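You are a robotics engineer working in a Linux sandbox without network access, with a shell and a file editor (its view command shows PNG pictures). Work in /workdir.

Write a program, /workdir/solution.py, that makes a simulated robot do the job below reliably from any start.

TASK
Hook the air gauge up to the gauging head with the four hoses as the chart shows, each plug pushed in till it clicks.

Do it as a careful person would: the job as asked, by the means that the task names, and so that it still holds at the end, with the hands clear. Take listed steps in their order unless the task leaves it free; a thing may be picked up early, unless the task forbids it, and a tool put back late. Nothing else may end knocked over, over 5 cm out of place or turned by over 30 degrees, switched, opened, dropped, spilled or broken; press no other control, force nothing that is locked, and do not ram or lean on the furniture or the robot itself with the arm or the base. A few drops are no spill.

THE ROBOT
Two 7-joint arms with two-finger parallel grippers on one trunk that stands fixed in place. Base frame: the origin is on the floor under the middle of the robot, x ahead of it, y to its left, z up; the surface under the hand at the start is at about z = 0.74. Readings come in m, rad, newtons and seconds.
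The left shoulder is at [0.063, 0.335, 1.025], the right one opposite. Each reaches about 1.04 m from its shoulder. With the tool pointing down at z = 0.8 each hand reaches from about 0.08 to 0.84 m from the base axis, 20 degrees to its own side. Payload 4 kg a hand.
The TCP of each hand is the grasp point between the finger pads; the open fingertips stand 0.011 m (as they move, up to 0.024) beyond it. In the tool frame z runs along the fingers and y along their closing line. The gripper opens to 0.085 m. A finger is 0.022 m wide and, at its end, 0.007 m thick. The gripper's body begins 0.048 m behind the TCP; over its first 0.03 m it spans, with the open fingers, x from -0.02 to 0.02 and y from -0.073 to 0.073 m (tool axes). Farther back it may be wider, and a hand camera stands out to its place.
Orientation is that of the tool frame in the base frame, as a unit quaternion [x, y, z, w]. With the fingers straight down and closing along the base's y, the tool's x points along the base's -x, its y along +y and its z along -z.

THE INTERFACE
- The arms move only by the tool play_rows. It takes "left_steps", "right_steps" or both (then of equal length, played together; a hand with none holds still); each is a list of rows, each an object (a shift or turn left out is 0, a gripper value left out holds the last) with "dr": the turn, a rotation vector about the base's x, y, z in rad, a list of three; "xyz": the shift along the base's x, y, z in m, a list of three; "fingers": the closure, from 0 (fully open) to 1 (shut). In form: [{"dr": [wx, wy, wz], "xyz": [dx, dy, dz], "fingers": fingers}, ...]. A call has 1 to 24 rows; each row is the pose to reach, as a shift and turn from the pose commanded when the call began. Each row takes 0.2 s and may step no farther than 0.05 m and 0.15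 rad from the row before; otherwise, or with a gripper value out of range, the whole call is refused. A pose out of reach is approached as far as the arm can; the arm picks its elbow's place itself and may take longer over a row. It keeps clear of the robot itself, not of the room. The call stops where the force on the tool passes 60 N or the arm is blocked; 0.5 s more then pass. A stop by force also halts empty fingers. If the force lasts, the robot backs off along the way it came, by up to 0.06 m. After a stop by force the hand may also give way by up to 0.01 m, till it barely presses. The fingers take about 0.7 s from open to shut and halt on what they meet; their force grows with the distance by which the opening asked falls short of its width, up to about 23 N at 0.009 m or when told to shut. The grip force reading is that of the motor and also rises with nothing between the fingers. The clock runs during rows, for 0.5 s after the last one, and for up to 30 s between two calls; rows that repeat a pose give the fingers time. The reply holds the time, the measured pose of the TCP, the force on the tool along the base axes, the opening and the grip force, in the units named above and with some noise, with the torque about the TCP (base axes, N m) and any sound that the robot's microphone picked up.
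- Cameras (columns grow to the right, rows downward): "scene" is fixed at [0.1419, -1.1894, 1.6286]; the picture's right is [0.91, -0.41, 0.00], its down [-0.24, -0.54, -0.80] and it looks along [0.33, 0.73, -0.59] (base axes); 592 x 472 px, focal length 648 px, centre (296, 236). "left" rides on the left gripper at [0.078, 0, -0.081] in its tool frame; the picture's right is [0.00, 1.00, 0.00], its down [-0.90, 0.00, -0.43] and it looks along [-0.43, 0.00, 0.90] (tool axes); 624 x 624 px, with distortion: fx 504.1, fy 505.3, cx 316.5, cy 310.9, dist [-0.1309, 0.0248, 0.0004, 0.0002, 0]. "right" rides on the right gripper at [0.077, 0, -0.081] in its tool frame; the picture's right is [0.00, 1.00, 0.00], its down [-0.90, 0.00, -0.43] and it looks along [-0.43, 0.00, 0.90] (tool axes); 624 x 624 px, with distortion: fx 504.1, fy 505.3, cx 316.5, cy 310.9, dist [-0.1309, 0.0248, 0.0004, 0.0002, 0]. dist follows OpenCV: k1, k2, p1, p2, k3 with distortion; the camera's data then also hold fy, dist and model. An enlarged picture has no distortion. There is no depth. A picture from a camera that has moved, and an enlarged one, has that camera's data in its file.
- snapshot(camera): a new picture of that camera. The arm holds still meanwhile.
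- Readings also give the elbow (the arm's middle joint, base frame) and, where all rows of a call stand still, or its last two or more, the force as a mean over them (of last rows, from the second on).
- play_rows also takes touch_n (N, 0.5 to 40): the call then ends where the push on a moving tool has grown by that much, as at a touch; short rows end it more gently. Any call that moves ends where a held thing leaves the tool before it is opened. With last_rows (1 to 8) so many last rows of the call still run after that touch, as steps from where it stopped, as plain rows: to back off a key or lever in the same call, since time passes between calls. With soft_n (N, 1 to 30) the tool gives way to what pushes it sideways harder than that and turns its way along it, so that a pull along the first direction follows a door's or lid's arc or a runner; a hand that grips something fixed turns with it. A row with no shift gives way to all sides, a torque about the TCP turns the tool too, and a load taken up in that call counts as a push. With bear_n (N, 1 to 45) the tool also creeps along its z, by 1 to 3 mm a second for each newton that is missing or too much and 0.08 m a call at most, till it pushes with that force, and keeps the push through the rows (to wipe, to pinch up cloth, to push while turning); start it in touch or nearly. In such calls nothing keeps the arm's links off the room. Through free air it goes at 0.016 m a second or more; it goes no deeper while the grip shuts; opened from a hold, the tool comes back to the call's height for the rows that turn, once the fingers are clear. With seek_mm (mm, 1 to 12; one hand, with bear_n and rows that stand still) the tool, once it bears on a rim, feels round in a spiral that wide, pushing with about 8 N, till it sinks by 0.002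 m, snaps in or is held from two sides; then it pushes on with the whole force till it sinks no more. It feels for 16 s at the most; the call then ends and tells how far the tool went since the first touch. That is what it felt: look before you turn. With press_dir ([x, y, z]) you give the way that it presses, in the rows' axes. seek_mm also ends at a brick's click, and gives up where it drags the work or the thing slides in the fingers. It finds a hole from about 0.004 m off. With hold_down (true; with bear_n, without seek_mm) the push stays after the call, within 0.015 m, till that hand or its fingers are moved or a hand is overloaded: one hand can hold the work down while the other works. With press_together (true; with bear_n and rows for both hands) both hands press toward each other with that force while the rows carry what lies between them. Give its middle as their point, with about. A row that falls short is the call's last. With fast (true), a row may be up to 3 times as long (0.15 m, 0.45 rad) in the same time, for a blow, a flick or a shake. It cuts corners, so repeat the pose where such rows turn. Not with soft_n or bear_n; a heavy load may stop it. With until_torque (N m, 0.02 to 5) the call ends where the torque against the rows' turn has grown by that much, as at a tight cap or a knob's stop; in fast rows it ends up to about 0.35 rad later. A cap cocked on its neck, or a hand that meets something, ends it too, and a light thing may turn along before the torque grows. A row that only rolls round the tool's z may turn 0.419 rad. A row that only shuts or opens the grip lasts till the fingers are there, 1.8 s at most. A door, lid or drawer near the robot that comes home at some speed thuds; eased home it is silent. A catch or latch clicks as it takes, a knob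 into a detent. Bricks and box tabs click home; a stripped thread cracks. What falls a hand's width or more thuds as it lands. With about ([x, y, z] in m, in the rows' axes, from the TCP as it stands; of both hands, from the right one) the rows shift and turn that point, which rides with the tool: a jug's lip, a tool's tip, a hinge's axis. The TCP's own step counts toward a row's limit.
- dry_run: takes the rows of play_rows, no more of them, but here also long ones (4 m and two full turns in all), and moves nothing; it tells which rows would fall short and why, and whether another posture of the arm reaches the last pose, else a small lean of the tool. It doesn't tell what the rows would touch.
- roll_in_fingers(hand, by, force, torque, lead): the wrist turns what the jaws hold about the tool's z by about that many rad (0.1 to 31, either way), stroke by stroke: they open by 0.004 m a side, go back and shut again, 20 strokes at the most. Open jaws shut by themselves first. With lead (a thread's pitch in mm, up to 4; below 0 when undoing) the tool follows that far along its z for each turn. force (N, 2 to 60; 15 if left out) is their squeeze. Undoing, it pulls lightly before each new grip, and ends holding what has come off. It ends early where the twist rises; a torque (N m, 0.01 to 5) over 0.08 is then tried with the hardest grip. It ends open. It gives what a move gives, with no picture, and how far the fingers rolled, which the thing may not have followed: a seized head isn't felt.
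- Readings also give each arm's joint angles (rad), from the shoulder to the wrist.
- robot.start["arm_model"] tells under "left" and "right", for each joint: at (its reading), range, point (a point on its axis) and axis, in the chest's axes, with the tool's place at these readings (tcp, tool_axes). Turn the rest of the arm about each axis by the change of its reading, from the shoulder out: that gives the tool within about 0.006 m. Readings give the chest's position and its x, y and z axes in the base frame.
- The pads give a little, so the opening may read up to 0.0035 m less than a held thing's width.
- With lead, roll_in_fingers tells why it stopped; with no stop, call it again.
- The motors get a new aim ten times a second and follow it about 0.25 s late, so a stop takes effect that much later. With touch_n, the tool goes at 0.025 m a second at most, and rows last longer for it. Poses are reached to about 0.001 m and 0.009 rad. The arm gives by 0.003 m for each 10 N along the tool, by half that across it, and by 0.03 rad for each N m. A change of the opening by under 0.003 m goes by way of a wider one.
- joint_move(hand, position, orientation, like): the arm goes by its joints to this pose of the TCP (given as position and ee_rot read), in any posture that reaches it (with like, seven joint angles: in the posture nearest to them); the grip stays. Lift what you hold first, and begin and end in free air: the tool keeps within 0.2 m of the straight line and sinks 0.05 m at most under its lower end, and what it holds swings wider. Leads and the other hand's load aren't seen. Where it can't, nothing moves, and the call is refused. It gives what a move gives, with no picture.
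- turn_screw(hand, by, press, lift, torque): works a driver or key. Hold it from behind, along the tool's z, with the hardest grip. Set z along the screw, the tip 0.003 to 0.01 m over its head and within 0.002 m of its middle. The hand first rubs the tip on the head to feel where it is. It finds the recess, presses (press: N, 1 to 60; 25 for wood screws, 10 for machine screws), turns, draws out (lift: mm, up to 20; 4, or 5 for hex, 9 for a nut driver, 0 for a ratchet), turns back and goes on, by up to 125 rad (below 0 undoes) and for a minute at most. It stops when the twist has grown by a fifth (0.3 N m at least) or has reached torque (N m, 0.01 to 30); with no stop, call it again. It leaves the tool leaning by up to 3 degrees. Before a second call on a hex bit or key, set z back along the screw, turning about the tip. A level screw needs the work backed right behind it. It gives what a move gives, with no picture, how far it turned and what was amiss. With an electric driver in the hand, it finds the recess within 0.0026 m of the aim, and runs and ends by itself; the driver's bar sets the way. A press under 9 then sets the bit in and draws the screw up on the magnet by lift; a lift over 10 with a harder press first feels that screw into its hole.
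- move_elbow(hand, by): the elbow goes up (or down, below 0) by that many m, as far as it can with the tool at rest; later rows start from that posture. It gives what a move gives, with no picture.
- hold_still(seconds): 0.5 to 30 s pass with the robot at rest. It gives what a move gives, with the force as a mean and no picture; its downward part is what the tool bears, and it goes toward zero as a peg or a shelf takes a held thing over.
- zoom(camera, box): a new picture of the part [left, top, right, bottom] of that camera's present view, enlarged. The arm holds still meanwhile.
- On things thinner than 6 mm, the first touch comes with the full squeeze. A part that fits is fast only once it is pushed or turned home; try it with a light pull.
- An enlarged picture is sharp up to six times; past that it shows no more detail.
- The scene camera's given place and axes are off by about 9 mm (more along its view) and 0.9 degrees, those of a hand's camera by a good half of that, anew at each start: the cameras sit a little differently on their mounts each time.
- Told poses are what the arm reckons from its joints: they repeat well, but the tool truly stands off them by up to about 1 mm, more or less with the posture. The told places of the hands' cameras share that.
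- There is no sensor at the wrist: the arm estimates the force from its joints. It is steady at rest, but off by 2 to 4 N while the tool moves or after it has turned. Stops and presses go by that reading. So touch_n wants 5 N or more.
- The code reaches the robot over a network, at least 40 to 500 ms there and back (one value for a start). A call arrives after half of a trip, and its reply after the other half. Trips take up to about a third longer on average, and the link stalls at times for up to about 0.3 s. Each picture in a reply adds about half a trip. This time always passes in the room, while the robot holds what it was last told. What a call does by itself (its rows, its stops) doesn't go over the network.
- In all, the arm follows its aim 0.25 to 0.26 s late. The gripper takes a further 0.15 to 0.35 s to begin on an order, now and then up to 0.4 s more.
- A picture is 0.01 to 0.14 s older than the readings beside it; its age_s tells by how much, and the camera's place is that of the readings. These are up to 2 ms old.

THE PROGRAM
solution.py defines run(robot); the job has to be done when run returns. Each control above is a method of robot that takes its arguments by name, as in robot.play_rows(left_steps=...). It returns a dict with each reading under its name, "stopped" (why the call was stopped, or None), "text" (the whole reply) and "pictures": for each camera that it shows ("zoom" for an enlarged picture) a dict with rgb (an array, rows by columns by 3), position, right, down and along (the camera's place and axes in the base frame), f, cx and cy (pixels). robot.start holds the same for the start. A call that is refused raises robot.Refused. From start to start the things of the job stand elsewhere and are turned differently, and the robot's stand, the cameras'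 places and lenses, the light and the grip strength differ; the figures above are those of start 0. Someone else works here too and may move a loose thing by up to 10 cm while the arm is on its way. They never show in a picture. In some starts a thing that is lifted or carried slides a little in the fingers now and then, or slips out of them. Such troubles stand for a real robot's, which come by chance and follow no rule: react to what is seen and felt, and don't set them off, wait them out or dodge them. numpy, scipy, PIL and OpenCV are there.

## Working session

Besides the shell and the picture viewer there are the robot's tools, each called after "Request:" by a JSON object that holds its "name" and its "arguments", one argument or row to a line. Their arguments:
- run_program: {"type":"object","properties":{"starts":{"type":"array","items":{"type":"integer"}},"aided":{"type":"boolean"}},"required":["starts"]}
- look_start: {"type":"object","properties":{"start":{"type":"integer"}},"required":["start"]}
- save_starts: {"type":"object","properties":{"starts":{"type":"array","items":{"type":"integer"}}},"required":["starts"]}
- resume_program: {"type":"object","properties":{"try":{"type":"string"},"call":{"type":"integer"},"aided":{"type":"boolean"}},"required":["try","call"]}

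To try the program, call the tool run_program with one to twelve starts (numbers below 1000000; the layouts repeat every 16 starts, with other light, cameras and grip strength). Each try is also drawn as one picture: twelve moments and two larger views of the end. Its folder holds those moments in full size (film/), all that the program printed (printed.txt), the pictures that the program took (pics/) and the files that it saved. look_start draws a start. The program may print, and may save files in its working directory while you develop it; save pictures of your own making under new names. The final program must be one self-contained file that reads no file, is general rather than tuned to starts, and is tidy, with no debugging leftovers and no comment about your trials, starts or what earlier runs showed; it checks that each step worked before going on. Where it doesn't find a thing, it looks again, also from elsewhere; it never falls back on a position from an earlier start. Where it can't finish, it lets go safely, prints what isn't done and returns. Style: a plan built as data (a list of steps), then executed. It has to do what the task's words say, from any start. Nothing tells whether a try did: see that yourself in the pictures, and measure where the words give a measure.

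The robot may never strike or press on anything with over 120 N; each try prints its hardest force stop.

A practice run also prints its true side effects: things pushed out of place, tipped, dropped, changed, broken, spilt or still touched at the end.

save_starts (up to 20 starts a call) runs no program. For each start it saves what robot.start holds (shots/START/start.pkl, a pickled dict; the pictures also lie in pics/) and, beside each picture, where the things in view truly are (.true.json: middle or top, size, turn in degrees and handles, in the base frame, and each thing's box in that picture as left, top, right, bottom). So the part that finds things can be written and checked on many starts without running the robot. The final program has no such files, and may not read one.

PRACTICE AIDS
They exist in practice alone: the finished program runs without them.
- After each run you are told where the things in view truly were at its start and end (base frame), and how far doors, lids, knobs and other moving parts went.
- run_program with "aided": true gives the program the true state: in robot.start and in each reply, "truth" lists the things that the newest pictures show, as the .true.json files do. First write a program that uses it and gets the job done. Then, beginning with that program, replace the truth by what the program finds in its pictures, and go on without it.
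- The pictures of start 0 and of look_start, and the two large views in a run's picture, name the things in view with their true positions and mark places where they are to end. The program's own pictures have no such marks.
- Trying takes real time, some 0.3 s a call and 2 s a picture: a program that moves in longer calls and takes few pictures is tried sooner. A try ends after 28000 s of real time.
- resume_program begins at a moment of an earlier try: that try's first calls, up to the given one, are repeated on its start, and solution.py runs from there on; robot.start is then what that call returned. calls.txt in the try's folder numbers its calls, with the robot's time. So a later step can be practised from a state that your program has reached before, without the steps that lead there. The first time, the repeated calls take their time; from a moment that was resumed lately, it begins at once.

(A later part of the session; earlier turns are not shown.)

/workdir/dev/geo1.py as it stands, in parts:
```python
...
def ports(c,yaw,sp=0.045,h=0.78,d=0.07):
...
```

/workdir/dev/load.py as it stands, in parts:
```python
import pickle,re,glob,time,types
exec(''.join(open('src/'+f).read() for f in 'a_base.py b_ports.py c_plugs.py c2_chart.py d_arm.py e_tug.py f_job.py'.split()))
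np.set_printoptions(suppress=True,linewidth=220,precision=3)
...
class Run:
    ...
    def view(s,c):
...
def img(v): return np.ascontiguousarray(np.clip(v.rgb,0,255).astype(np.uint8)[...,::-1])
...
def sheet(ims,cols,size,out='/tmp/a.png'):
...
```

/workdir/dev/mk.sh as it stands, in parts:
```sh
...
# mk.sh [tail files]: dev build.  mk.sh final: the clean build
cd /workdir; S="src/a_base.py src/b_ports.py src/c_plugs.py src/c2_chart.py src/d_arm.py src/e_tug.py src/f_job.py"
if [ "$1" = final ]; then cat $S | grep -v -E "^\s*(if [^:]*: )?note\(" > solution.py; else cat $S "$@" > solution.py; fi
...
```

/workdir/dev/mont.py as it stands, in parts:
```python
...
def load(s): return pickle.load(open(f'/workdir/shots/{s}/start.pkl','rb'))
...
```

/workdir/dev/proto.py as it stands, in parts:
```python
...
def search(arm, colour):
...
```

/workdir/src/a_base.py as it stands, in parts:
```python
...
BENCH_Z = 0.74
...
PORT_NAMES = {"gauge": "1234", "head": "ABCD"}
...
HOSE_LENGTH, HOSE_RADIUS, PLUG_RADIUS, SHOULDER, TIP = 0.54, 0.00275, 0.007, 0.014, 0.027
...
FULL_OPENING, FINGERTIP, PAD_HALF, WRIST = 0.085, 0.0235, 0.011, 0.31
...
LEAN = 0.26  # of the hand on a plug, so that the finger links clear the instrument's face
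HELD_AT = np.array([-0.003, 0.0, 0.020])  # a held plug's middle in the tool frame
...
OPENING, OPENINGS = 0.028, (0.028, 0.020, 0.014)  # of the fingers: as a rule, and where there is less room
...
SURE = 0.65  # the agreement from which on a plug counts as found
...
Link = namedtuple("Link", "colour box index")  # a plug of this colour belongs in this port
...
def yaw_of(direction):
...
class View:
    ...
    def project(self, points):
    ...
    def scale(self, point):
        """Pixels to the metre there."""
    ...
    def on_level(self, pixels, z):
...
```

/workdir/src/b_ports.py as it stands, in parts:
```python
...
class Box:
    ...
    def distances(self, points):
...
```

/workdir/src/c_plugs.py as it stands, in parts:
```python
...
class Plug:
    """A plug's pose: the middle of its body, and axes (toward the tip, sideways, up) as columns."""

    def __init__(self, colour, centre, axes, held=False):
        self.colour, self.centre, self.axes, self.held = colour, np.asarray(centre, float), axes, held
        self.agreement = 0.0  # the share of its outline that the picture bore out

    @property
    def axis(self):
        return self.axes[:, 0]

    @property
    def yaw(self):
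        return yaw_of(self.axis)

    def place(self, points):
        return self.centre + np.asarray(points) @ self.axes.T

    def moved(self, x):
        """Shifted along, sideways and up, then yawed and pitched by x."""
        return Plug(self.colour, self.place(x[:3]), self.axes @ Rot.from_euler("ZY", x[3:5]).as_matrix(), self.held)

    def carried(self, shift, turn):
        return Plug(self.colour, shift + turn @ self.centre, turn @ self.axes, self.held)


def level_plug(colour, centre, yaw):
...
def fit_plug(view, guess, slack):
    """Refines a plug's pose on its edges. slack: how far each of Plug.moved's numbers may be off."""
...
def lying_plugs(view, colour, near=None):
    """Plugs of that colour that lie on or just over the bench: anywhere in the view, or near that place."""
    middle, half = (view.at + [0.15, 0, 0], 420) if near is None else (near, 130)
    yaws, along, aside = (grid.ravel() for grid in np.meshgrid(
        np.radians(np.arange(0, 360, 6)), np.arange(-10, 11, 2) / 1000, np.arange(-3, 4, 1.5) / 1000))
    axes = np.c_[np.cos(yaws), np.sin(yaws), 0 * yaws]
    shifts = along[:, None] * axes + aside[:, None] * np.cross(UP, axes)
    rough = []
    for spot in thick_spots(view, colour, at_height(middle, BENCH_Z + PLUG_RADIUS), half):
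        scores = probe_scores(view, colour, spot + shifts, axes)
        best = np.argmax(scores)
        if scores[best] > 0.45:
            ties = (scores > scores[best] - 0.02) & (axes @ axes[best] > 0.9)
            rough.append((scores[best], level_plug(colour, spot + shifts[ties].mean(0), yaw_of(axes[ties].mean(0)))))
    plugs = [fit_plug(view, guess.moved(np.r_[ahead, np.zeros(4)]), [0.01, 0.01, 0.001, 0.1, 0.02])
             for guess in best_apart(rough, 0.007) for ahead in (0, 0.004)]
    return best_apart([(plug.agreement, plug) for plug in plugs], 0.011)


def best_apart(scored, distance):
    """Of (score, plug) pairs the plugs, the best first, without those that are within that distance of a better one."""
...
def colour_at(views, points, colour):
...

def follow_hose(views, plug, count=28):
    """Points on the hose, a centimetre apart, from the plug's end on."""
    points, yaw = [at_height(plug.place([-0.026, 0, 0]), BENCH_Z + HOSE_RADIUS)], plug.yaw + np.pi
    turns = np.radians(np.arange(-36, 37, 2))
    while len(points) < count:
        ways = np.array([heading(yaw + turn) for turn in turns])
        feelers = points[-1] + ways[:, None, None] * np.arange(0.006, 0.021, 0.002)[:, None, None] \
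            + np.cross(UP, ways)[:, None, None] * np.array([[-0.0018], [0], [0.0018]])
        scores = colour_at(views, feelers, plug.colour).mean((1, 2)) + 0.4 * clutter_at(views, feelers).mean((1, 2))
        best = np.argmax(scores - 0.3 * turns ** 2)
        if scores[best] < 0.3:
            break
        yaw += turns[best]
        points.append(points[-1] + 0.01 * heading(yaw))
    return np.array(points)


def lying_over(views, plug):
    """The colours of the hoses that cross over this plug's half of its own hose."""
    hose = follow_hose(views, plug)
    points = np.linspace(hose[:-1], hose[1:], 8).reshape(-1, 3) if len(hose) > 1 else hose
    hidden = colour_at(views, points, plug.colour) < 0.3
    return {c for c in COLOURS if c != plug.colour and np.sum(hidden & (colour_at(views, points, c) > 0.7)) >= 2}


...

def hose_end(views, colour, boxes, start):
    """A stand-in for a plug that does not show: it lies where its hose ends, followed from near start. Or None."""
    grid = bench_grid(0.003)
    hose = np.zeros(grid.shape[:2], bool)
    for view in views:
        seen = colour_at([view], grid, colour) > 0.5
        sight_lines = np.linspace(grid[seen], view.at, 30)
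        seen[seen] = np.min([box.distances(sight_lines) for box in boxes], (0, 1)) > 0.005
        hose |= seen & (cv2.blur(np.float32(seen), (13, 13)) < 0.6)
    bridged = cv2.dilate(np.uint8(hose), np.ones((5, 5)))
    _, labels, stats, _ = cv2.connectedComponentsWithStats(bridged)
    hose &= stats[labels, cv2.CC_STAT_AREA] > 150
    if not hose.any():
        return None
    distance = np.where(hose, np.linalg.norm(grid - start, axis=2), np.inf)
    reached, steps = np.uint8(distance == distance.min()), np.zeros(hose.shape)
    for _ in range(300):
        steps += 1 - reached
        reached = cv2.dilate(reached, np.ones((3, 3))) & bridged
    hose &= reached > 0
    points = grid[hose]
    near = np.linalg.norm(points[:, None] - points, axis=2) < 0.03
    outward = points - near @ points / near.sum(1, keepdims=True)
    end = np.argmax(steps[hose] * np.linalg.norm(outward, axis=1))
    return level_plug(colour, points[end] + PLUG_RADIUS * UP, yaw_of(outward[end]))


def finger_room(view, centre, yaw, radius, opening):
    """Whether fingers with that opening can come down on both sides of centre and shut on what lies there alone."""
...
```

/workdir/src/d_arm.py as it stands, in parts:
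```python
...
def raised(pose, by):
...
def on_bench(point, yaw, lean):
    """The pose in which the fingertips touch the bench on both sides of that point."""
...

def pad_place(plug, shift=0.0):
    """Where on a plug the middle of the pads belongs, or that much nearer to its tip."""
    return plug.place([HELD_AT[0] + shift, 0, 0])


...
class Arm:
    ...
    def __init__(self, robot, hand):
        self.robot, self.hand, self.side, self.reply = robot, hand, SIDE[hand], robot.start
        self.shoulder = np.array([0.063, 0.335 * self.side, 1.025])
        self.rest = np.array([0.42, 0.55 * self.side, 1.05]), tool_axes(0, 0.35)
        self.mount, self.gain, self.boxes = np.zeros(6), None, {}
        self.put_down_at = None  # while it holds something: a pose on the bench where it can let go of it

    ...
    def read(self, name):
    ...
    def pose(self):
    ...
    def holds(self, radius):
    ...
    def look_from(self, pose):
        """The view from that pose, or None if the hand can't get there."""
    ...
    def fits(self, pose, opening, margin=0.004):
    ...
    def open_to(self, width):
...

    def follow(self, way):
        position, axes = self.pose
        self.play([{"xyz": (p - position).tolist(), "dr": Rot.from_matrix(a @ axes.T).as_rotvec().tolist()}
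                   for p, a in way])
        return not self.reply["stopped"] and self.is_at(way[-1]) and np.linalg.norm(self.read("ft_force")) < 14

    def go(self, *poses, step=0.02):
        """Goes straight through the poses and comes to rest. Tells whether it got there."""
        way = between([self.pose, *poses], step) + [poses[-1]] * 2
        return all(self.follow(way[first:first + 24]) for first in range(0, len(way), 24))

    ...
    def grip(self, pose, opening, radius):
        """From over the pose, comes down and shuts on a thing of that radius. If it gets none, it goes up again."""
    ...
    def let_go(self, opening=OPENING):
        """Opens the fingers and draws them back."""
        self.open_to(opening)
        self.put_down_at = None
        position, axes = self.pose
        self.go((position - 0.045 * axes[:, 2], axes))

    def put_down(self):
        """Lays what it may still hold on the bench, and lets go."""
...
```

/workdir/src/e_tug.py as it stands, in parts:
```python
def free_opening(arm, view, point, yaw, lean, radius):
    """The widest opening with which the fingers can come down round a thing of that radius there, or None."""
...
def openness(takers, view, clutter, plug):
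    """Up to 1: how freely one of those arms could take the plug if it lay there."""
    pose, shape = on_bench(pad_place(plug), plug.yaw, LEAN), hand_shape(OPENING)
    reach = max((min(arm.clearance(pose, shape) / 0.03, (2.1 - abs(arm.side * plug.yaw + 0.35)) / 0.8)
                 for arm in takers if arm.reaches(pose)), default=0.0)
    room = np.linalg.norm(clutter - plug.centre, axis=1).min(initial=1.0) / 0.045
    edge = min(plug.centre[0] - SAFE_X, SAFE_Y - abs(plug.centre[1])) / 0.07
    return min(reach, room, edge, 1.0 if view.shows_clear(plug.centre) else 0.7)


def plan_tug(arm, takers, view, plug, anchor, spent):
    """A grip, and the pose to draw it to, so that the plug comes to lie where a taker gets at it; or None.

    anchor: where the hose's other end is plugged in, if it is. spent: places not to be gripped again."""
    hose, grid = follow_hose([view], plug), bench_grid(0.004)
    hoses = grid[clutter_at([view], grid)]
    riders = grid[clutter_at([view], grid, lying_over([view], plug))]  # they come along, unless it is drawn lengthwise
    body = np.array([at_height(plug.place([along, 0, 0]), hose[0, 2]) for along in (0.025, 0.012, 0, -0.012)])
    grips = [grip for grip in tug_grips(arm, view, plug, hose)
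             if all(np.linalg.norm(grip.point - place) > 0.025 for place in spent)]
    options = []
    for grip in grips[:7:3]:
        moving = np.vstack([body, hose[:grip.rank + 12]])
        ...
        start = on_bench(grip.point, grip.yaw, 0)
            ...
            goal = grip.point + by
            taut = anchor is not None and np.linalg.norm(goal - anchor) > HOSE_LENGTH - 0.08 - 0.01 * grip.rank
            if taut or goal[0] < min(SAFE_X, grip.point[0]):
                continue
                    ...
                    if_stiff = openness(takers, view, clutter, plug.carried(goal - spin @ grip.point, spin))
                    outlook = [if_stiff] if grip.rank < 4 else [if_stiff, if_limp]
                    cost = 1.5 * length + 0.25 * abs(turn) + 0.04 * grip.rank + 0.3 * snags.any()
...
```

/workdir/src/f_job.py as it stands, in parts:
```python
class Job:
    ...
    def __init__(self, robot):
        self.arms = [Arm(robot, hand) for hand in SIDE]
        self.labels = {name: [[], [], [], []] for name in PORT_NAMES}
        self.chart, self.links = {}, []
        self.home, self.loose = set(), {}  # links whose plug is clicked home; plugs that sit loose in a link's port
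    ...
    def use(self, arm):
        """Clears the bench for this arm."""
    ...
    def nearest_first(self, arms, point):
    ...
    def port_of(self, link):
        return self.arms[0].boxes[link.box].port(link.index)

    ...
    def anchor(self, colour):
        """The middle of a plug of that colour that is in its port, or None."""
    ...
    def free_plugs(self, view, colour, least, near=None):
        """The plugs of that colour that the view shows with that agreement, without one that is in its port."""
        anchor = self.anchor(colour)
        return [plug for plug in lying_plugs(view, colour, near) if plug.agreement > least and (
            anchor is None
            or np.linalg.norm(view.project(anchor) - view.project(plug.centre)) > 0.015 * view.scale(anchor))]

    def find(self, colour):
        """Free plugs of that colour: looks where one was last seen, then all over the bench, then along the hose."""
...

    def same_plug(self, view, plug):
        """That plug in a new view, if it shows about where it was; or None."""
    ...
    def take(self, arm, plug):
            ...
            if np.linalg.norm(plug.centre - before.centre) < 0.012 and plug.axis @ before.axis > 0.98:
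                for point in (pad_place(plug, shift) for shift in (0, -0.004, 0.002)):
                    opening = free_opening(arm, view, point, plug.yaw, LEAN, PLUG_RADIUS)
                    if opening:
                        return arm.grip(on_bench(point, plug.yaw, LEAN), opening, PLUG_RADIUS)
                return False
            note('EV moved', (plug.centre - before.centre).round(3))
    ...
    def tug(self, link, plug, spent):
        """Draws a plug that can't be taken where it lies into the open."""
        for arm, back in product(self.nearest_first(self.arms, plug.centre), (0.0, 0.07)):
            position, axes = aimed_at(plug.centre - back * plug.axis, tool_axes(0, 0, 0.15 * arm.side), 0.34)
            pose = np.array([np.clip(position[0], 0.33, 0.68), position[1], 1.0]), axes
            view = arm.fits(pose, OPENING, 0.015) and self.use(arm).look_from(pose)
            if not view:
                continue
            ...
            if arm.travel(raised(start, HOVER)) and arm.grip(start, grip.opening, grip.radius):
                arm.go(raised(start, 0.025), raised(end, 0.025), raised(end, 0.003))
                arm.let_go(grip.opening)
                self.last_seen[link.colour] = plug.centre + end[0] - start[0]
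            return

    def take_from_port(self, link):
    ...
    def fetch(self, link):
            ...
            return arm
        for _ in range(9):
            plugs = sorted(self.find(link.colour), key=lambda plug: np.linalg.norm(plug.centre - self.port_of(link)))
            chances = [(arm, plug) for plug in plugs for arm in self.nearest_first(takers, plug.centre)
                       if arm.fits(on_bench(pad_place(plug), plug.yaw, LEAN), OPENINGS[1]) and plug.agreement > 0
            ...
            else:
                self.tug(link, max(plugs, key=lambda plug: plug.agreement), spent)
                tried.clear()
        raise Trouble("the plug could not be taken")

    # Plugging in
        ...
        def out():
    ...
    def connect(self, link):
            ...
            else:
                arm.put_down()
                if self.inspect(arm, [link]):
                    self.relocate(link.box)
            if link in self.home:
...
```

View /tmp/a.png

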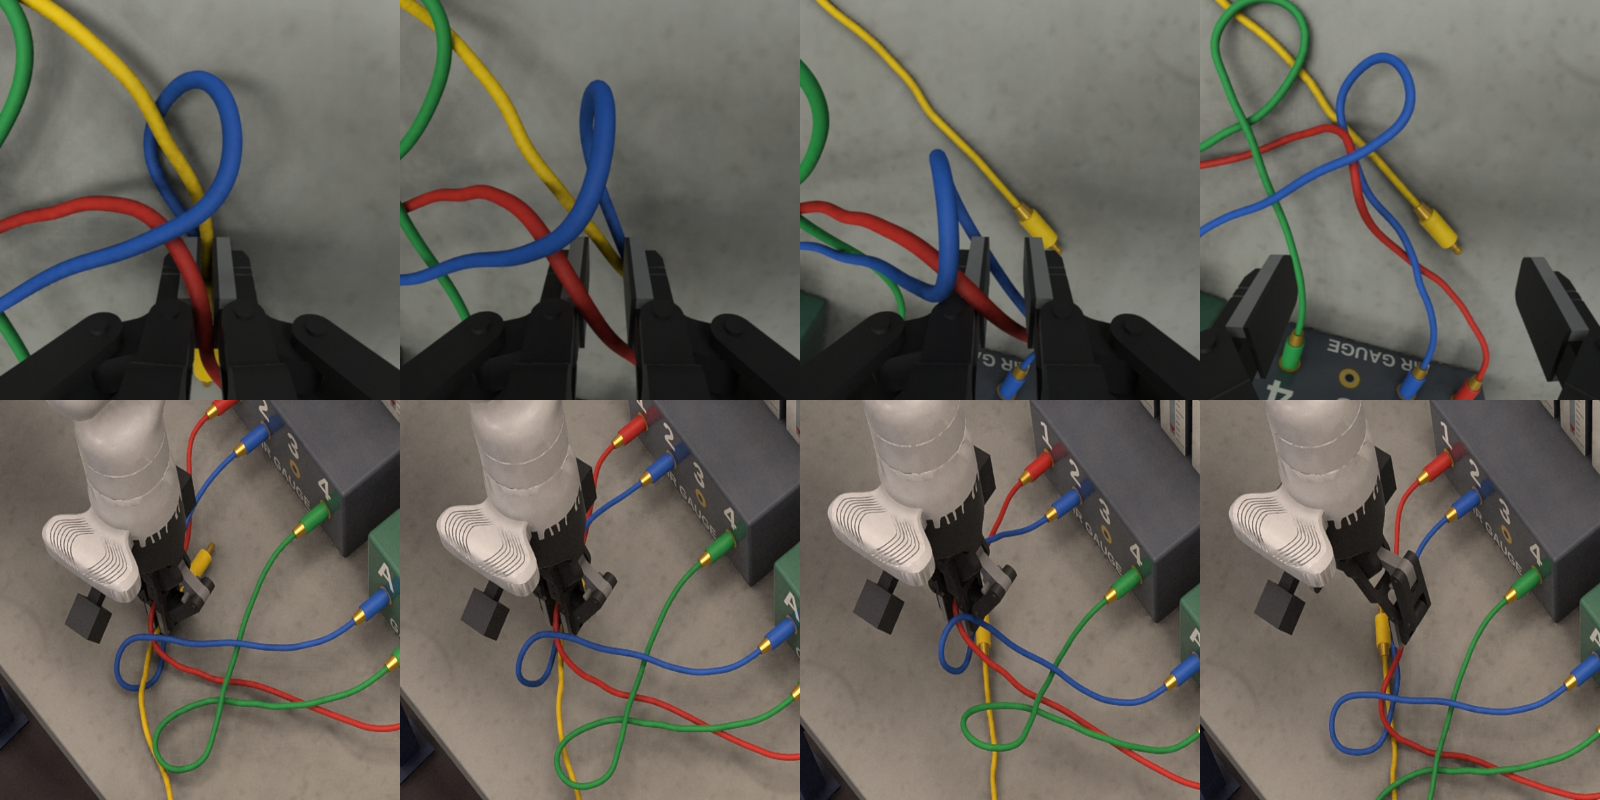

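```bash
cd /workdir; awk -F'[][ ]' '($2>=300 && $2<=348)' runs/014_start40/notes.txt | grep -v -E "\] press|find.*\[\]$" | cut -c1-210;  awk -F'[][ ]' '($2>=260 && $2<=530)' runs/014_start33/notes.txt | grep -v -E "\] press|find.*\[\]$" | cut -c1-210; python dev/pk.py /tmp/a.png 4 400 014_start40:311,314,344,346 014_start33:267,324,394,464,482,487,506,511
```

```text
[302 506] grip 0.0015619494430252345 0.014 32.0
[305 512] EV FAULT drop green head 16 16
[311 519] port green head 1 0.0071 -0.0003 -0.0 0.05
[311 519] EV port green head empty
[313 521] find right (0.38, 0.12, 0, 0.1) [(([ 0.367, -0.178,  0.747]), (-1.39), (0.97)), (([ 0.506, -0.124,  0.746]), (-0.91), (0.89))]
[319 530] hover (([ 0.3661, -0.1775,  0.7474]), (-1.39), (0.97))
[324 540] grip 0.0016619494430252235 0.014 32.1
[329 548] held [-1.365  -0.9776 21.3893] 0.5 0.91 [-0.0146  0.1748 -0.4235] 0.0
[331 553] enter 0.0065 [-5.5 -0.6  1.2] False
[335 558] push snap
[339 562] port green head 1 0.001 0.0001 0.0002 0.87
[339 562] STEP plug the green hose into port 4 of the gauge
[342 566] find right (0.38, 0.12, 0, 0.1) [(([ 0.504, -0.124,  0.747]), (-0.98), (0.88))]
[344 568] tug 21 [] [ 0.504 -0.124  0.747] -0.98 None
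[346 570] tug 28 [] [ 0.504 -0.124  0.747] -0.98 None
[261 480] EV FAULT drop green gauge 10 15
[267 488] port green gauge 3 0.0071 -0.0005 -0.0 0.03
[267 488] EV port green gauge empty
[270 493] find right (0.38, 0.4, 0, 0.1) [(([ 0.797, -0.319,  0.747]), (1.33), (0.48))]
[276 503] find right (0.38, 0.12, 0, 0.1) [(([ 0.479, -0.117,  0.747]), (0.47), (0.56))]
[280 509] find right (0.38, -0.14, 0, 0.1) [(([0.839, 0.182, 0.747]), (-3.06), (0.46))]
[287 520] find right (0.42, 0.56, 0.3, 0.1) [(([ 0.782, -0.355,  0.747]), (1.35), (0.46))]
[296 535] find right (0.36, 0.24, -0.6, 0.1) [(([ 0.807, -0.287,  0.747]), (1.34), (0.52)), (([ 0.48 , -0.116,  0.747]), (0.28), (0.5)), (([ 0.804, -0.298,  0.747]), (1.33), (0.45))]
[303 548] find right (0.34, 0.12, 0, -0.25) [(([ 0.478, -0.117,  0.747]), (0.47), (0.58))]
[313 569] find left (0.38, -0.14, 0, 0.1) [(([ 0.478, -0.117,  0.747]), (0.45), (0.57)), (([ 0.758, -0.489,  0.747]), (-1.82), (0.48))]
[316 574] find left (0.38, 0.12, 0, 0.1) [(([ 0.475, -0.12 ,  0.748]), (0.66), (0.74)), (([0.83 , 0.197, 0.747]), (-2.99), (0.46)), (([0.839, 0.098, 0.747]), (3.11), (0.45))]
[324 591] tug 20 [2, 10, 11, 12, 13, 14, 15, 16, 17] [ 0.478 -0.118  0.747] 0.49 ((2.54), 2, ([ 0.439, -0.142,  0.743]), ([-0.025,  0.043]), (0.0))
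[330 608] grip failed 0.009200000000000097
[335 616] find right (0.38, 0.4, 0, 0.1) [(([ 0.788, -0.352,  0.747]), (1.34), (0.47))]
[340 624] find right (0.38, 0.12, 0, 0.1) [(([ 0.483, -0.121,  0.747]), (0.57), (0.57))]
[343 630] find right (0.38, -0.14, 0, 0.1) [(([0.839, 0.18 , 0.747]), (-3.05), (0.47))]
[356 651] find right (0.36, 0.24, -0.6, 0.1) [(([ 0.806, -0.287,  0.747]), (1.34), (0.52)), (([ 0.484, -0.118,  0.747]), (0.41), (0.5))]
[375 686] find left (0.38, -0.14, 0, 0.1) [(([ 0.482, -0.121,  0.747]), (0.54), (0.57)), (([ 0.757, -0.493,  0.747]), (-1.81), (0.5))]
[378 691] find left (0.38, 0.12, 0, 0.1) [(([ 0.48 , -0.125,  0.747]), (-2.44), (0.62))]
[387 705] find left (0.34, 0.12, 0, -0.25) [(([ 0.48 , -0.126,  0.746]), (0.76), (0.8))]
[394 720] tug 20 [8, 9, 10, 11, 12, 13, 14, 15, 16, 17] [ 0.482 -0.122  0.747] 0.59 ((1.96), 8, ([ 0.392, -0.178,  0.743]), ([-0. , -0.2]), (0.0))
[400 735] grip failed 0.006500000000000061
[405 742] find right (0.38, 0.4, 0, 0.1) [(([ 0.787, -0.357,  0.747]), (1.32), (0.45))]
[410 751] find right (0.38, 0.12, 0, 0.1) [(([ 0.488, -0.132,  0.747]), (0.41), (0.53))]
[428 779] find right (0.36, 0.24, -0.6, 0.1) [(([ 0.807, -0.287,  0.747]), (1.34), (0.52))]
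[445 811] find left (0.38, -0.14, 0, 0.1) [(([ 0.487, -0.131,  0.747]), (0.4), (0.54)), (([ 0.757, -0.491,  0.747]), (-1.82), (0.46))]
[448 818] find left (0.38, 0.12, 0, 0.1) [(([0.84 , 0.097, 0.747]), (3.09), (0.45)), (([0.831, 0.196, 0.747]), (-3.0), (0.45))]
[457 833] find left (0.34, 0.12, 0, -0.25) [(([ 0.485, -0.135,  0.747]), (0.63), (0.67))]
[464 848] tug 19 [11, 12, 13, 14, 15, 16] [ 0.487 -0.132  0.747] 0.43 ((1.35), 14, ([ 0.334, -0.196,  0.743]), ([ 0.  , -0.14]), (-0.7))
[471 866] grip 0.0015000000000000568 0.0032 39.8
[477 876] find right (0.38, 0.4, 0, 0.1) [(([ 0.435, -0.231,  0.748]), (1.27), (0.73))]
[482 884] hover None
[482 884] take right failed
[485 889] find right (0.38, 0.4, 0, 0.1) [(([ 0.435, -0.231,  0.748]), (1.27), (0.75)), (([ 0.797, -0.318,  0.747]), (1.33), (0.49))]
[487 894] tug 28 [0, 0, 2, 3, 4, 5, 6, 7, 8, 9, 10, 11, 12, 13] [ 0.436 -0.245  0.748] 1.22 ((2.92), 0, ([ 0.433, -0.253,  0.747]), ([-0.025, -0.043]), (0.0))
[496 916] grip failed 0.009800000000000031
[502 924] find right (0.38, 0.4, 0, 0.1) [(([ 0.454, -0.22 ,  0.748]), (0.3), (0.78)), (([ 0.797, -0.317,  0.747]), (1.34), (0.46)), (([ 0.768, -0.43 ,  0.747]), (-1.83), (0.45))]
[506 930] hover None
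[506 930] take right failed
[509 935] find right (0.38, 0.4, 0, 0.1) [(([ 0.454, -0.22 ,  0.748]), (0.3), (0.79)), (([ 0.796, -0.322,  0.747]), (1.35), (0.47))]
[511 939] tug 18 [2, 3, 4, 5, 6, 7, 8, 9, 10, 11, 12, 13] [ 0.454 -0.235  0.748] 0.15 ((2.84), 2, ([ 0.409, -0.243,  0.743]), ([-0.043, -0.025]), (0.0))
[519 958] grip 0.0014000000000000679 0.0032 39.2
[526 969] find right (0.38, 0.4, 0, 0.1) [(([ 0.412, -0.292,  0.746]), (-0.4), (0.98)), (([ 0.796, -0.321,  0.747]), (1.33), (0.47))]
[529 974] hover (([ 0.4116, -0.2919,  0.7475]), (-0.41), (0.97))
```

View /tmp/a.png

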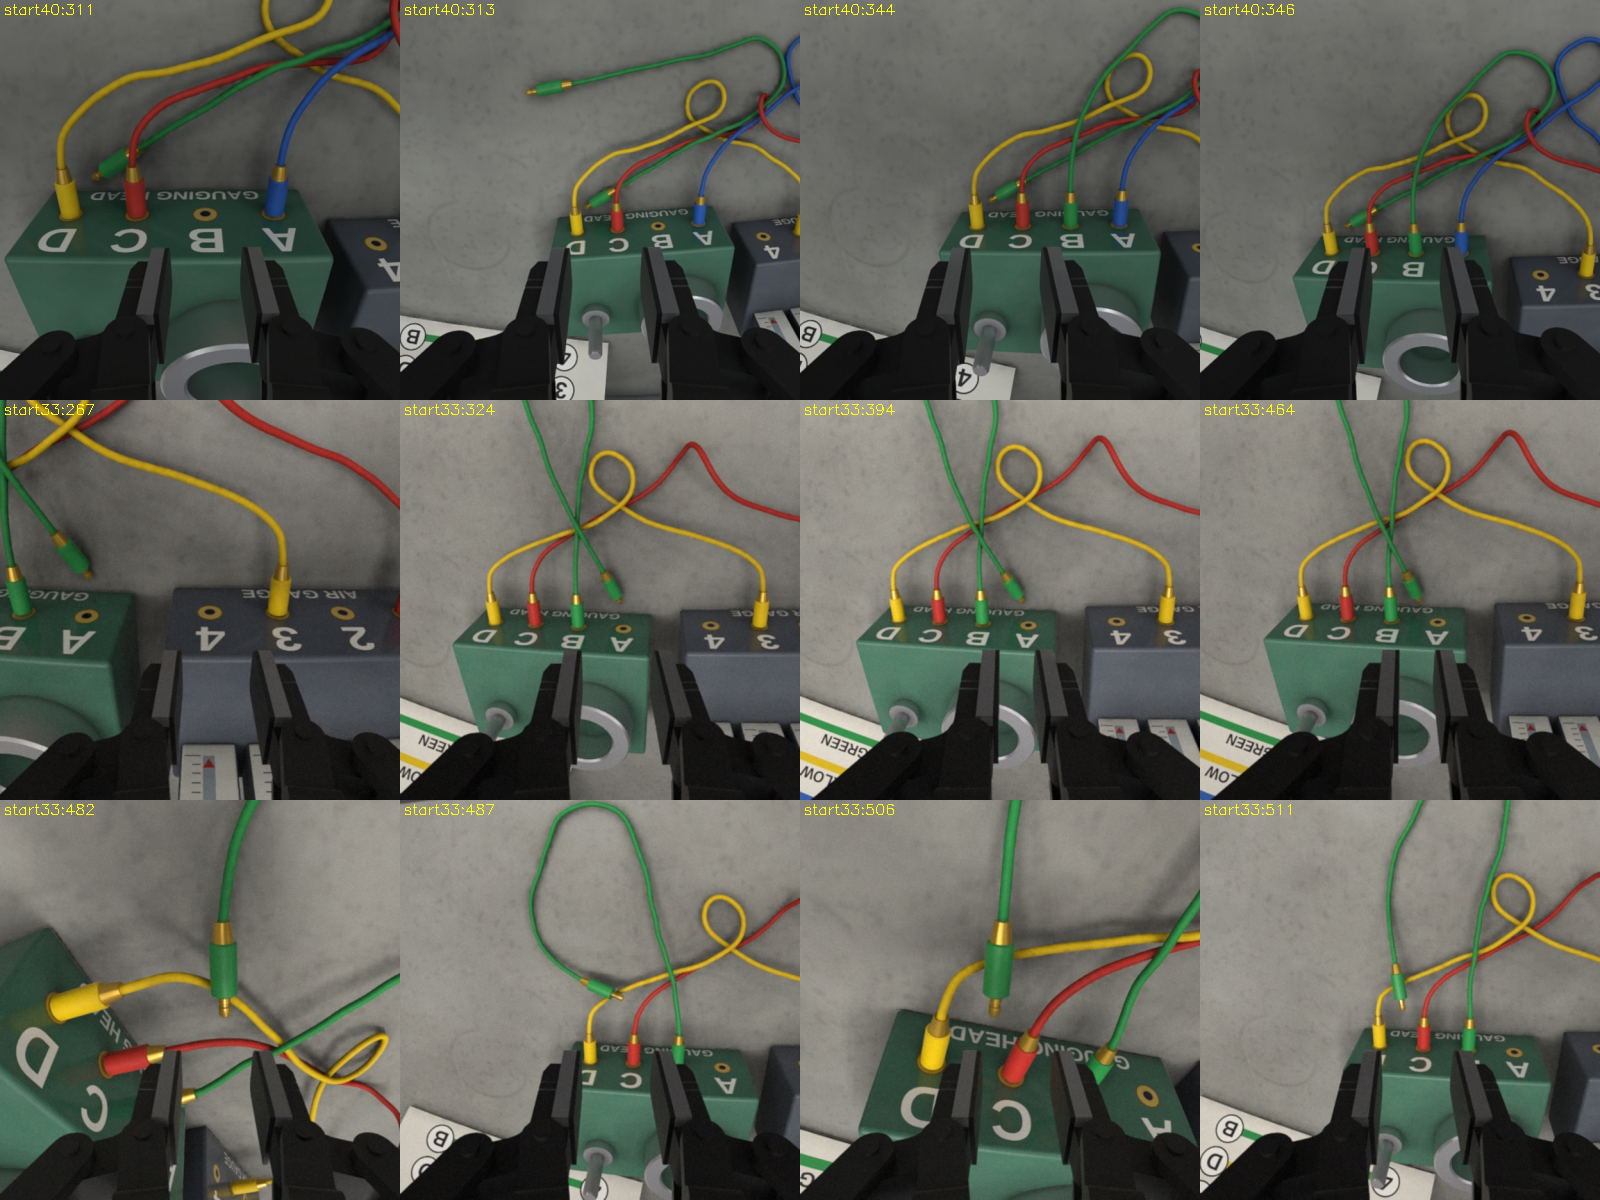

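```bash
cd /workdir; cat > dev/moved.py <<'E'
import pickle,glob,sys,numpy as np,re
for d in sys.argv[1:]:
    try: L=pickle.load(open(d+'/log.pkl','rb'))
    except Exception as e: continue
    N=open(d+'/notes.txt').read().split('\n')
    touched={}; col=None
    for l in N:
        m=re.match(r'\[(\d+) \d+\] (.*)',l)
        if not m: continue
        k=re.search(r'STEP.* (red|blue|green|yellow)',m.group(2))
        if k: col=k.group(1)
        if m.group(2).startswith('grip') and col: touched.setdefault(col,int(m.group(1))-3)
    first={}; out=[]
    for i,(n,kw,r) in enumerate(L):
        for t in r.get('truth') or []:
            name=t.get('name') or t.get('thing'); p=np.array(t.get('middle') or t.get('top'))
            c=name.split()[0]
            if 'plug' in name: continue
            if c in touched and i>=touched[c]: continue
            if name not in first: first[name]=p
            elif np.linalg.norm(p-first[name])>0.012: out.append((i+1,name,round(float(np.linalg.norm(p-first[name])),3))); first[name]=p
    print(d[5:],min(touched.values(),default=None),out[:5])
E
python - <<'E'
import pickle
L=pickle.load(open('/workdir/runs/013_start30/log.pkl','rb'))
print([r['truth'][0] for n,k,r in L if r.get('truth')][0])
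E
python dev/moved.py runs/009_* runs/010_* runs/013_* runs/014_*
```

```text
{'name': 'red hose', 'centre': [0.445, -0.175, 0.743], 'corners': [[0.343, -0.152, 0.742], [0.542, -0.257, 0.747], [0.57, -0.2, 0.747], [0.382, -0.108, 0.743]], 'top_z': 0.747}Traceback (most recent call last):
  File "/workdir/dev/moved.py", line 21, in <module>
    elif np.linalg.norm(p-first[name])>0.012: out.append((i+1,name,round(float(np.linalg.norm(p-first[name])),3))); first[name]=p
                        ~^~~~~~~~~~~~
TypeError: unsupported operand type(s) for -: 'NoneType' and 'NoneType'
```

```bash
cd /workdir; cat > /tmp/t.py <<'E'
exec(open('dev/load.py').read())
R=Run('014_start40'); job=R.job; ims=[]
for c,home in ((313,set()),(344,{Link('green','head',1)}),(346,{Link('green','head',1)})):
    job.home=home; arm,v=R.view(c); im=cv2.resize(img(v),None,fx=1,fy=1)
    p=min(job.free_plugs(v,'green',0.45),key=lambda p:np.linalg.norm(p.centre-[0.5,-0.12,0.74]))
    h=follow_hose([v],p,50)
    for k in range(2,len(h)-1):
        yaw=np.arctan(np.tan(yaw_of(h[k-1]-h[k+1])))
        a=colour_at([v],h[k-1:k+2],'green').min()>0.5; b=arm.fits(on_bench(h[k],yaw,0),0.014); f=finger_room(v,h[k],yaw,0.004,0.014)
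        cv2.circle(im,tuple(np.int32(v.project(h[k]))),3,(255,255,255) if a and b and f else (0,0,0) if not a else (255,0,255) if not b else (255,255,0),-1)
    ims.append(im); print(len(h),h[::5,:2].round(2).tolist())
sheet(ims,3,560)
E
python /tmp/t.py
```

```text
50 [[0.49, -0.1], [0.46, -0.06], [0.44, -0.02], [0.41, 0.02], [0.38, 0.07], [0.34, 0.08], [0.31, 0.04], [0.33, -0.01], [0.34, -0.06], [0.35, -0.11]]
21 [[0.49, -0.1], [0.46, -0.06], [0.44, -0.02], [0.41, 0.03], [0.38, 0.06]]
50 [[0.49, -0.1], [0.46, -0.06], [0.44, -0.02], [0.41, 0.03], [0.38, 0.06], [0.33, 0.07], [0.32, 0.03], [0.35, -0.01], [0.39, -0.04], [0.44, -0.06]]
```

View /tmp/a.png

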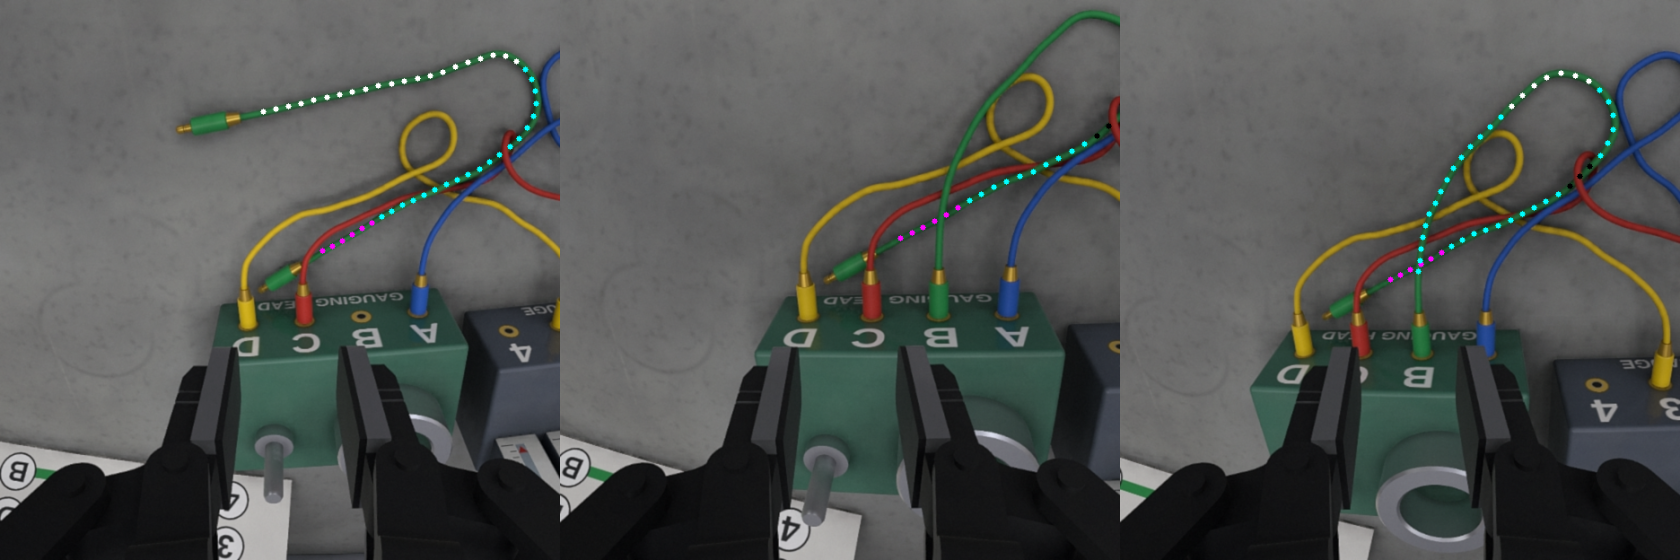

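```bash
cd /workdir; cp -r src /tmp/src_v2; sed -i "s/t.get('middle') or t.get('top')/t['centre']/" dev/moved.py; python dev/moved.py runs/009_* runs/010_* runs/013_* runs/014_* | cut -c1-200; cat > dev/sub.py <<'E'
def sub(p,old,new,n=1):
    p='/workdir/src/'+p; s=open(p).read(); assert s.count(old)==n,(p,s.count(old),old); open(p,'w').write(s.replace(old,new))
E
python - <<'E'
exec(open('/workdir/dev/sub.py').read())
# tilted plugs
sub('c_plugs.py','''    def place(self, points):''','''    @property
    def dip(self):
        return np.arcsin(-self.axis[2])

    def place(self, points):''')
sub('c_plugs.py','''    return best_apart([(plug.agreement, plug) for plug in plugs], 0.011)
''','''    return [maybe_dipped(view, plug) for plug in best_apart([(plug.agreement, plug) for plug in plugs], 0.011)]


def maybe_dipped(view, plug):
    """The plug as it is, or propped up by its hose with the tip down, if that agrees clearly better with the view."""
    options = [(plug.agreement + 0.1, plug)]
    for dip in (0.25, 0.5) if plug.agreement < 0.85 else ():
        centre = view.on_level(view.project(plug.centre), BENCH_Z + PLUG_RADIUS + SHOULDER * dip)[0]
        guess = level_plug(plug.colour, centre, plug.yaw).moved(np.r_[np.zeros(4), dip])
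        dipped = fit_plug(view, guess, [0.003, 0.01, 0.002, 0.1, 0.15])
        options.append((dipped.agreement, dipped))
    return max(options, key=lambda option: option[0])[1]
''')
E
cat > /tmp/t.py <<'E'
exec(open('dev/load.py').read())
for name,cs in (('014_start36',[(c,'yellow') for c in (164,168,189,209,235,255,277)]),('014_start33',[(c,'green') for c in (267,276,316,324,394,464,477,482,506)]),('013_start24',[(c,'red') for c in (379,417,427,476)])):
    R=Run(name); job=R.job
    for c,col in cs:
        arm,v=R.view(c); t0=time.time()
        T=[t['centre'] for t in R.L[c-1][2].get('truth',[]) if t['name']==col+' plug']
        P=[p for p in lying_plugs(v,col) if p.agreement>0.45 and p.centre[0]<0.7]
        print(name,c,[((p.centre-min(T,key=lambda t:np.linalg.norm(t-p.centre))).round(3).tolist() if T else None,round(float(np.degrees(p.dip))),round(float(p.agreement),2)) for p in P],round(time.time()-t0,1))
E
python /tmp/t.py
```

```text
009_start0 93 []
009_start7 88 []
010_start17 86 []
010_start18 96 []
010_start19 83 []
010_start20 87 []
010_start21 87 []
010_start22 78 []
010_start24 84 [(216, 'green hose', 0.126), (251, 'green hose', 0.037), (290, 'green hose', 0.044), (330, 'green hose', 0.043)]
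010_start25 87 []
010_start26 92 []
010_start27 93 []
010_start28 87 []
010_start29 86 []
013_start24 84 [(231, 'green hose', 0.038), (254, 'green hose', 0.047), (292, 'green hose', 0.062)]
013_start27 93 []
013_start30 86 []
013_start31 95 [(180, 'blue hose', 0.023)]
014_start33 90 []
014_start34 95 []
014_start35 87 []
014_start36 90 [(672, 'air gauge', 0.061), (672, 'gauging head', 0.023)]
014_start37 87 []
014_start40 84 [(269, 'green hose', 0.083), (270, 'green hose', 0.087), (271, 'green hose', 0.117), (272, 'green hose', 0.03)]
014_start36 164 [([-0.004, -0.0, 0.0], 1, 0.94), ([-0.006, 0.001, 0.002], 15, 0.86)] 0.8
014_start36 168 [([-0.001, 0.001, -0.003], 12, 0.9)] 0.4
014_start36 189 [([0.0, 0.0, -0.004], 12, 0.91)] 0.4
014_start36 209 [([-0.0, 0.001, -0.004], 12, 0.88)] 0.4
014_start36 235 [([-0.0, 0.0, -0.003], 12, 0.89)] 0.4
014_start36 255 [([-0.0, 0.001, -0.002], 11, 0.92)] 0.4
014_start36 277 [([-0.003, 0.001, 0.0], 1, 0.79), ([-0.004, 0.001, 0.003], 14, 0.86)] 1.0
014_start33 267 [([-0.001, 0.001, 0.003], 20, 0.95)] 1.1
014_start33 276 [([0.02, -0.003, -0.031], 0, 0.66), ([-0.002, -0.0, 0.004], 21, 0.86)] 0.9
014_start33 316 [([-0.001, -0.0, -0.0], 20, 0.95)] 1.5
014_start33 324 [([0.0, -0.0, -0.0], 20, 0.91), ([0.018, -0.008, -0.031], -1, 0.63)] 3.6
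014_start33 394 [([-0.001, -0.0, 0.0], 20, 0.9), ([0.015, -0.008, -0.032], 2, 0.63)] 1.0
014_start33 464 [([0.0, -0.0, -0.0], 21, 0.88), ([0.017, -0.006, -0.031], -1, 0.62)] 0.9
014_start33 477 [([0.008, 0.009, -0.02], -2, 0.72)] 1.9
014_start33 482 [([0.001, 0.002, -0.008], -2, 0.61)] 0.8
014_start33 506 [([0.001, 0.001, -0.007], -1, 0.65)] 3.5
013_start24 379 [([0.02, 0.002, -0.032], 0, 0.67), ([-0.002, 0.001, -0.0], 0, 0.57)] 0.6
013_start24 417 [([-0.0, -0.0, -0.001], 2, 0.73), ([0.02, -0.022, -0.033], 0, 0.67)] 0.7
013_start24 427 [([-0.001, 0.0, -0.0], 1, 0.72)] 0.3
013_start24 476 [([0.026, -0.006, -0.032], 0, 0.64), ([-0.002, -0.0, -0.0], 2, 0.63)] 0.5
```

```bash
cd /workdir; python - <<'E'
exec(open('/workdir/dev/sub.py').read())
# sight lines
sub('c_plugs.py','''def hose_end(views''','''def in_sight(view, points, boxes, margin):
    """Whether the camera's line of sight to each point passes all boxes by more than the margin."""
    return np.min([box.distances(np.linspace(points, view.at, 30)) for box in boxes], (0, 1)) > margin


def hose_end(views''')
sub('c_plugs.py','''        sight_lines = np.linspace(grid[seen], view.at, 30)
        seen[seen] = np.min([box.distances(sight_lines) for box in boxes], (0, 1)) > 0.005
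''','''        seen[seen] = in_sight(view, grid[seen], boxes, 0.005)
''')
sub('f_job.py','''        anchor = self.anchor(colour)
        return [plug for plug in lying_plugs(view, colour, near) if plug.agreement > least and (
            anchor is None
            or np.linalg.norm(view.project(anchor) - view.project(plug.centre)) > 0.015 * view.scale(anchor))]
''','''        anchor = self.anchor(colour)
        plugs = [plug for plug in lying_plugs(view, colour, near)
                 if plug.agreement > least and in_sight(view, plug.centre, self.boxes.values(), 0)]
        return [plug for plug in plugs if anchor is None
                or np.linalg.norm(view.project(anchor) - view.project(plug.centre)) > 0.015 * view.scale(anchor)]
''')
sub('f_job.py','''        self.labels = {name: [[], [], [], []] for name in PORT_NAMES}
''','''        self.boxes = self.arms[0].boxes
        self.labels = {name: [[], [], [], []] for name in PORT_NAMES}
''')
s=open('src/f_job.py').read(); a,b=s.split('self.boxes = self.arms[0].boxes\n'); open('src/f_job.py','w').write(a+'self.boxes = self.arms[0].boxes\n'+b.replace('self.arms[0].boxes','self.boxes'))
# whole hose
sub('c_plugs.py','def follow_hose(views, plug, count=28):','def follow_hose(views, plug, count):')
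sub('c_plugs.py','hose = follow_hose(views, plug)','hose = follow_hose(views, plug, 28)')
sub('e_tug.py','follow_hose([view], plug), bench','follow_hose([view], plug, 44), bench')
sub('e_tug.py','''            taut = anchor is not None and np.linalg.norm(goal - anchor) > HOSE_LENGTH - 0.08 - 0.01 * grip.rank
''','''            taut = anchor is not None and np.linalg.norm(goal - anchor) > max(
                HOSE_LENGTH - 0.08 - 0.01 * grip.rank, np.linalg.norm(grip.point - anchor))
''')
sub('e_tug.py','''outlook = [if_stiff] if grip.rank < 4 else [if_stiff, if_limp]''','''outlook = [if_stiff] * (grip.rank < 16) + [if_limp] * (grip.rank >= 4)''')
# arm
sub('d_arm.py','''def pad_place(plug, shift=0.0):
    """Where on a plug the middle of the pads belongs, or that much nearer to its tip."""
    return plug.place([HELD_AT[0] + shift, 0, 0])
''','''def grip_place(plug, shift=0.0):
    """Point, yaw and lean for a grip on the plug: the usual one, or one that much nearer to its tip."""
    return plug.place([HELD_AT[0] + shift, 0, 0]), plug.yaw, LEAN + max(plug.dip, 0)
''')
sub('e_tug.py','on_bench(pad_place(plug), plug.yaw, LEAN)','on_bench(*grip_place(plug))')
sub('f_job.py','on_bench(pad_place(plug), plug.yaw, LEAN)','on_bench(*grip_place(plug))',3)
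sub('f_job.py','''                for point in (pad_place(plug, shift) for shift in (0, -0.004, 0.002)):
                    opening = free_opening(arm, view, point, plug.yaw, LEAN, PLUG_RADIUS)
                    if opening:
                        return arm.grip(on_bench(point, plug.yaw, LEAN), opening, PLUG_RADIUS)
''','''                for place in (grip_place(plug, shift) for shift in (0, -0.004, 0.002)):
                    opening = free_opening(arm, view, *place, PLUG_RADIUS)
                    if opening:
                        return arm.grip(on_bench(*place), opening, PLUG_RADIUS)
''')
sub('d_arm.py','''    def follow(self, way):''','''    def follow(self, way, **options):''')
sub('d_arm.py','''                   for p, a in way])
''','''                   for p, a in way], **options)
''')
sub('d_arm.py','def go(self, *poses, step=0.02):','def go(self, *poses, step=0.02, **options):')
sub('d_arm.py','self.follow(way[first:first + 24]) for','self.follow(way[first:first + 24], **options) for')
sub('d_arm.py','''        """Opens the fingers and draws them back."""''','''        """Opens the fingers, draws them back and opens them wide, so that no hose stays hooked on them."""''')
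sub('d_arm.py','''        self.go((position - 0.045 * axes[:, 2], axes))
''','''        self.go((position - 0.045 * axes[:, 2], axes))
        self.open_to(FULL_OPENING)
''')
sub('f_job.py','''        """Draws a plug that can't be taken where it lies into the open."""''','''        """Draws a plug that can't be taken where it lies into the open. Tells whether it found a way to try."""''')
sub('f_job.py','''            view = arm.fits(pose, OPENING, 0.015) and self.use(arm).look_from(pose)
''','''            view = arm.fits(pose, FULL_OPENING, 0.015) and self.use(arm).look_from(pose)
''')
sub('f_job.py','''                arm.go(raised(start, 0.025), raised(end, 0.025), raised(end, 0.003))
                arm.let_go(grip.opening)
                self.last_seen[link.colour] = plug.centre + end[0] - start[0]
            return
''','''                arm.go(raised(start, 0.025), raised(end, 0.025), raised(end, 0.003), touch_n=10)
                self.last_seen[link.colour] = plug.centre + arm.pose[0] - start[0]
                arm.let_go(grip.opening)
            return True
        return False
''')
sub('f_job.py','for arm, back in product(self.nearest_first(self.arms, plug.centre), (0.0, 0.07)):','for back, arm in product((0.0, 0.08, 0.16), self.nearest_first(self.arms, plug.centre)):')
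sub('f_job.py','''        for _ in range(9):
            plugs = sorted(self.find(link.colour), key=lambda plug: np.linalg.norm(plug.centre - self.port_of(link)))
''','''        for attempt in range(9):
            plugs = sorted(self.find(link.colour), key=lambda plug: np.linalg.norm(plug.centre - self.port_of(link)))
            plugs = [plug for plug in plugs if attempt < 4 and self.could_be_buried(plug)] or plugs
''')
sub('f_job.py','''            else:
                self.tug(link, max(plugs, key=lambda plug: plug.agreement), spent)
                tried.clear()
''','''            elif self.tug(link, max(plugs, key=lambda plug: plug.agreement), spent):
                tried.clear()
            elif attempt >= 4 or self.anchor(link.colour) is not None:
                break
''')
sub('f_job.py','''    def same_plug(self''','''    def could_be_buried(self, plug):
        """Whether the plug lies where the hoses come out of the ports."""
        return plug.agreement > SURE and min(np.linalg.norm(plug.centre - self.port_of(link))
                                             for link in self.links) < 0.1

    def same_plug(self''')
sub('f_job.py','''            else:
                arm.put_down()
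''','''            else:
                self.last_seen[link.colour] = (arm.put_down_at if arm.holds(PLUG_RADIUS) else arm.pose)[0]
                arm.put_down()
''')
E
dev/mk.sh dev/faults.py; awk 'length>120' src/*.py | grep -v "note("; sed -i 's/ev.append(n+.:tug.+(.(none). if b.endswith(.None.) else ..))/ev.append(n+":tug"+("(none)" if b.endswith("None") else "r"+re.search(r"\\(\\(-?[\\d.]+\\), (\\d+)",b).group(1)))/' dev/dig.py; python dev/dig.py runs/013_start24
```

```text
013_start24 T 956 grip 24 F 19 port n24 ag>=0.02 out -0.6..7.6 | 217:right failed; 223:tugr0; 241:right failed; 246:tugr0; 262:right failed; 266:tugr0; 272:gripfail; 280:right failed; 284:tugr11; 302:right failed; 365:port red gauge empty; 427:right failed; 476:tugr5
```

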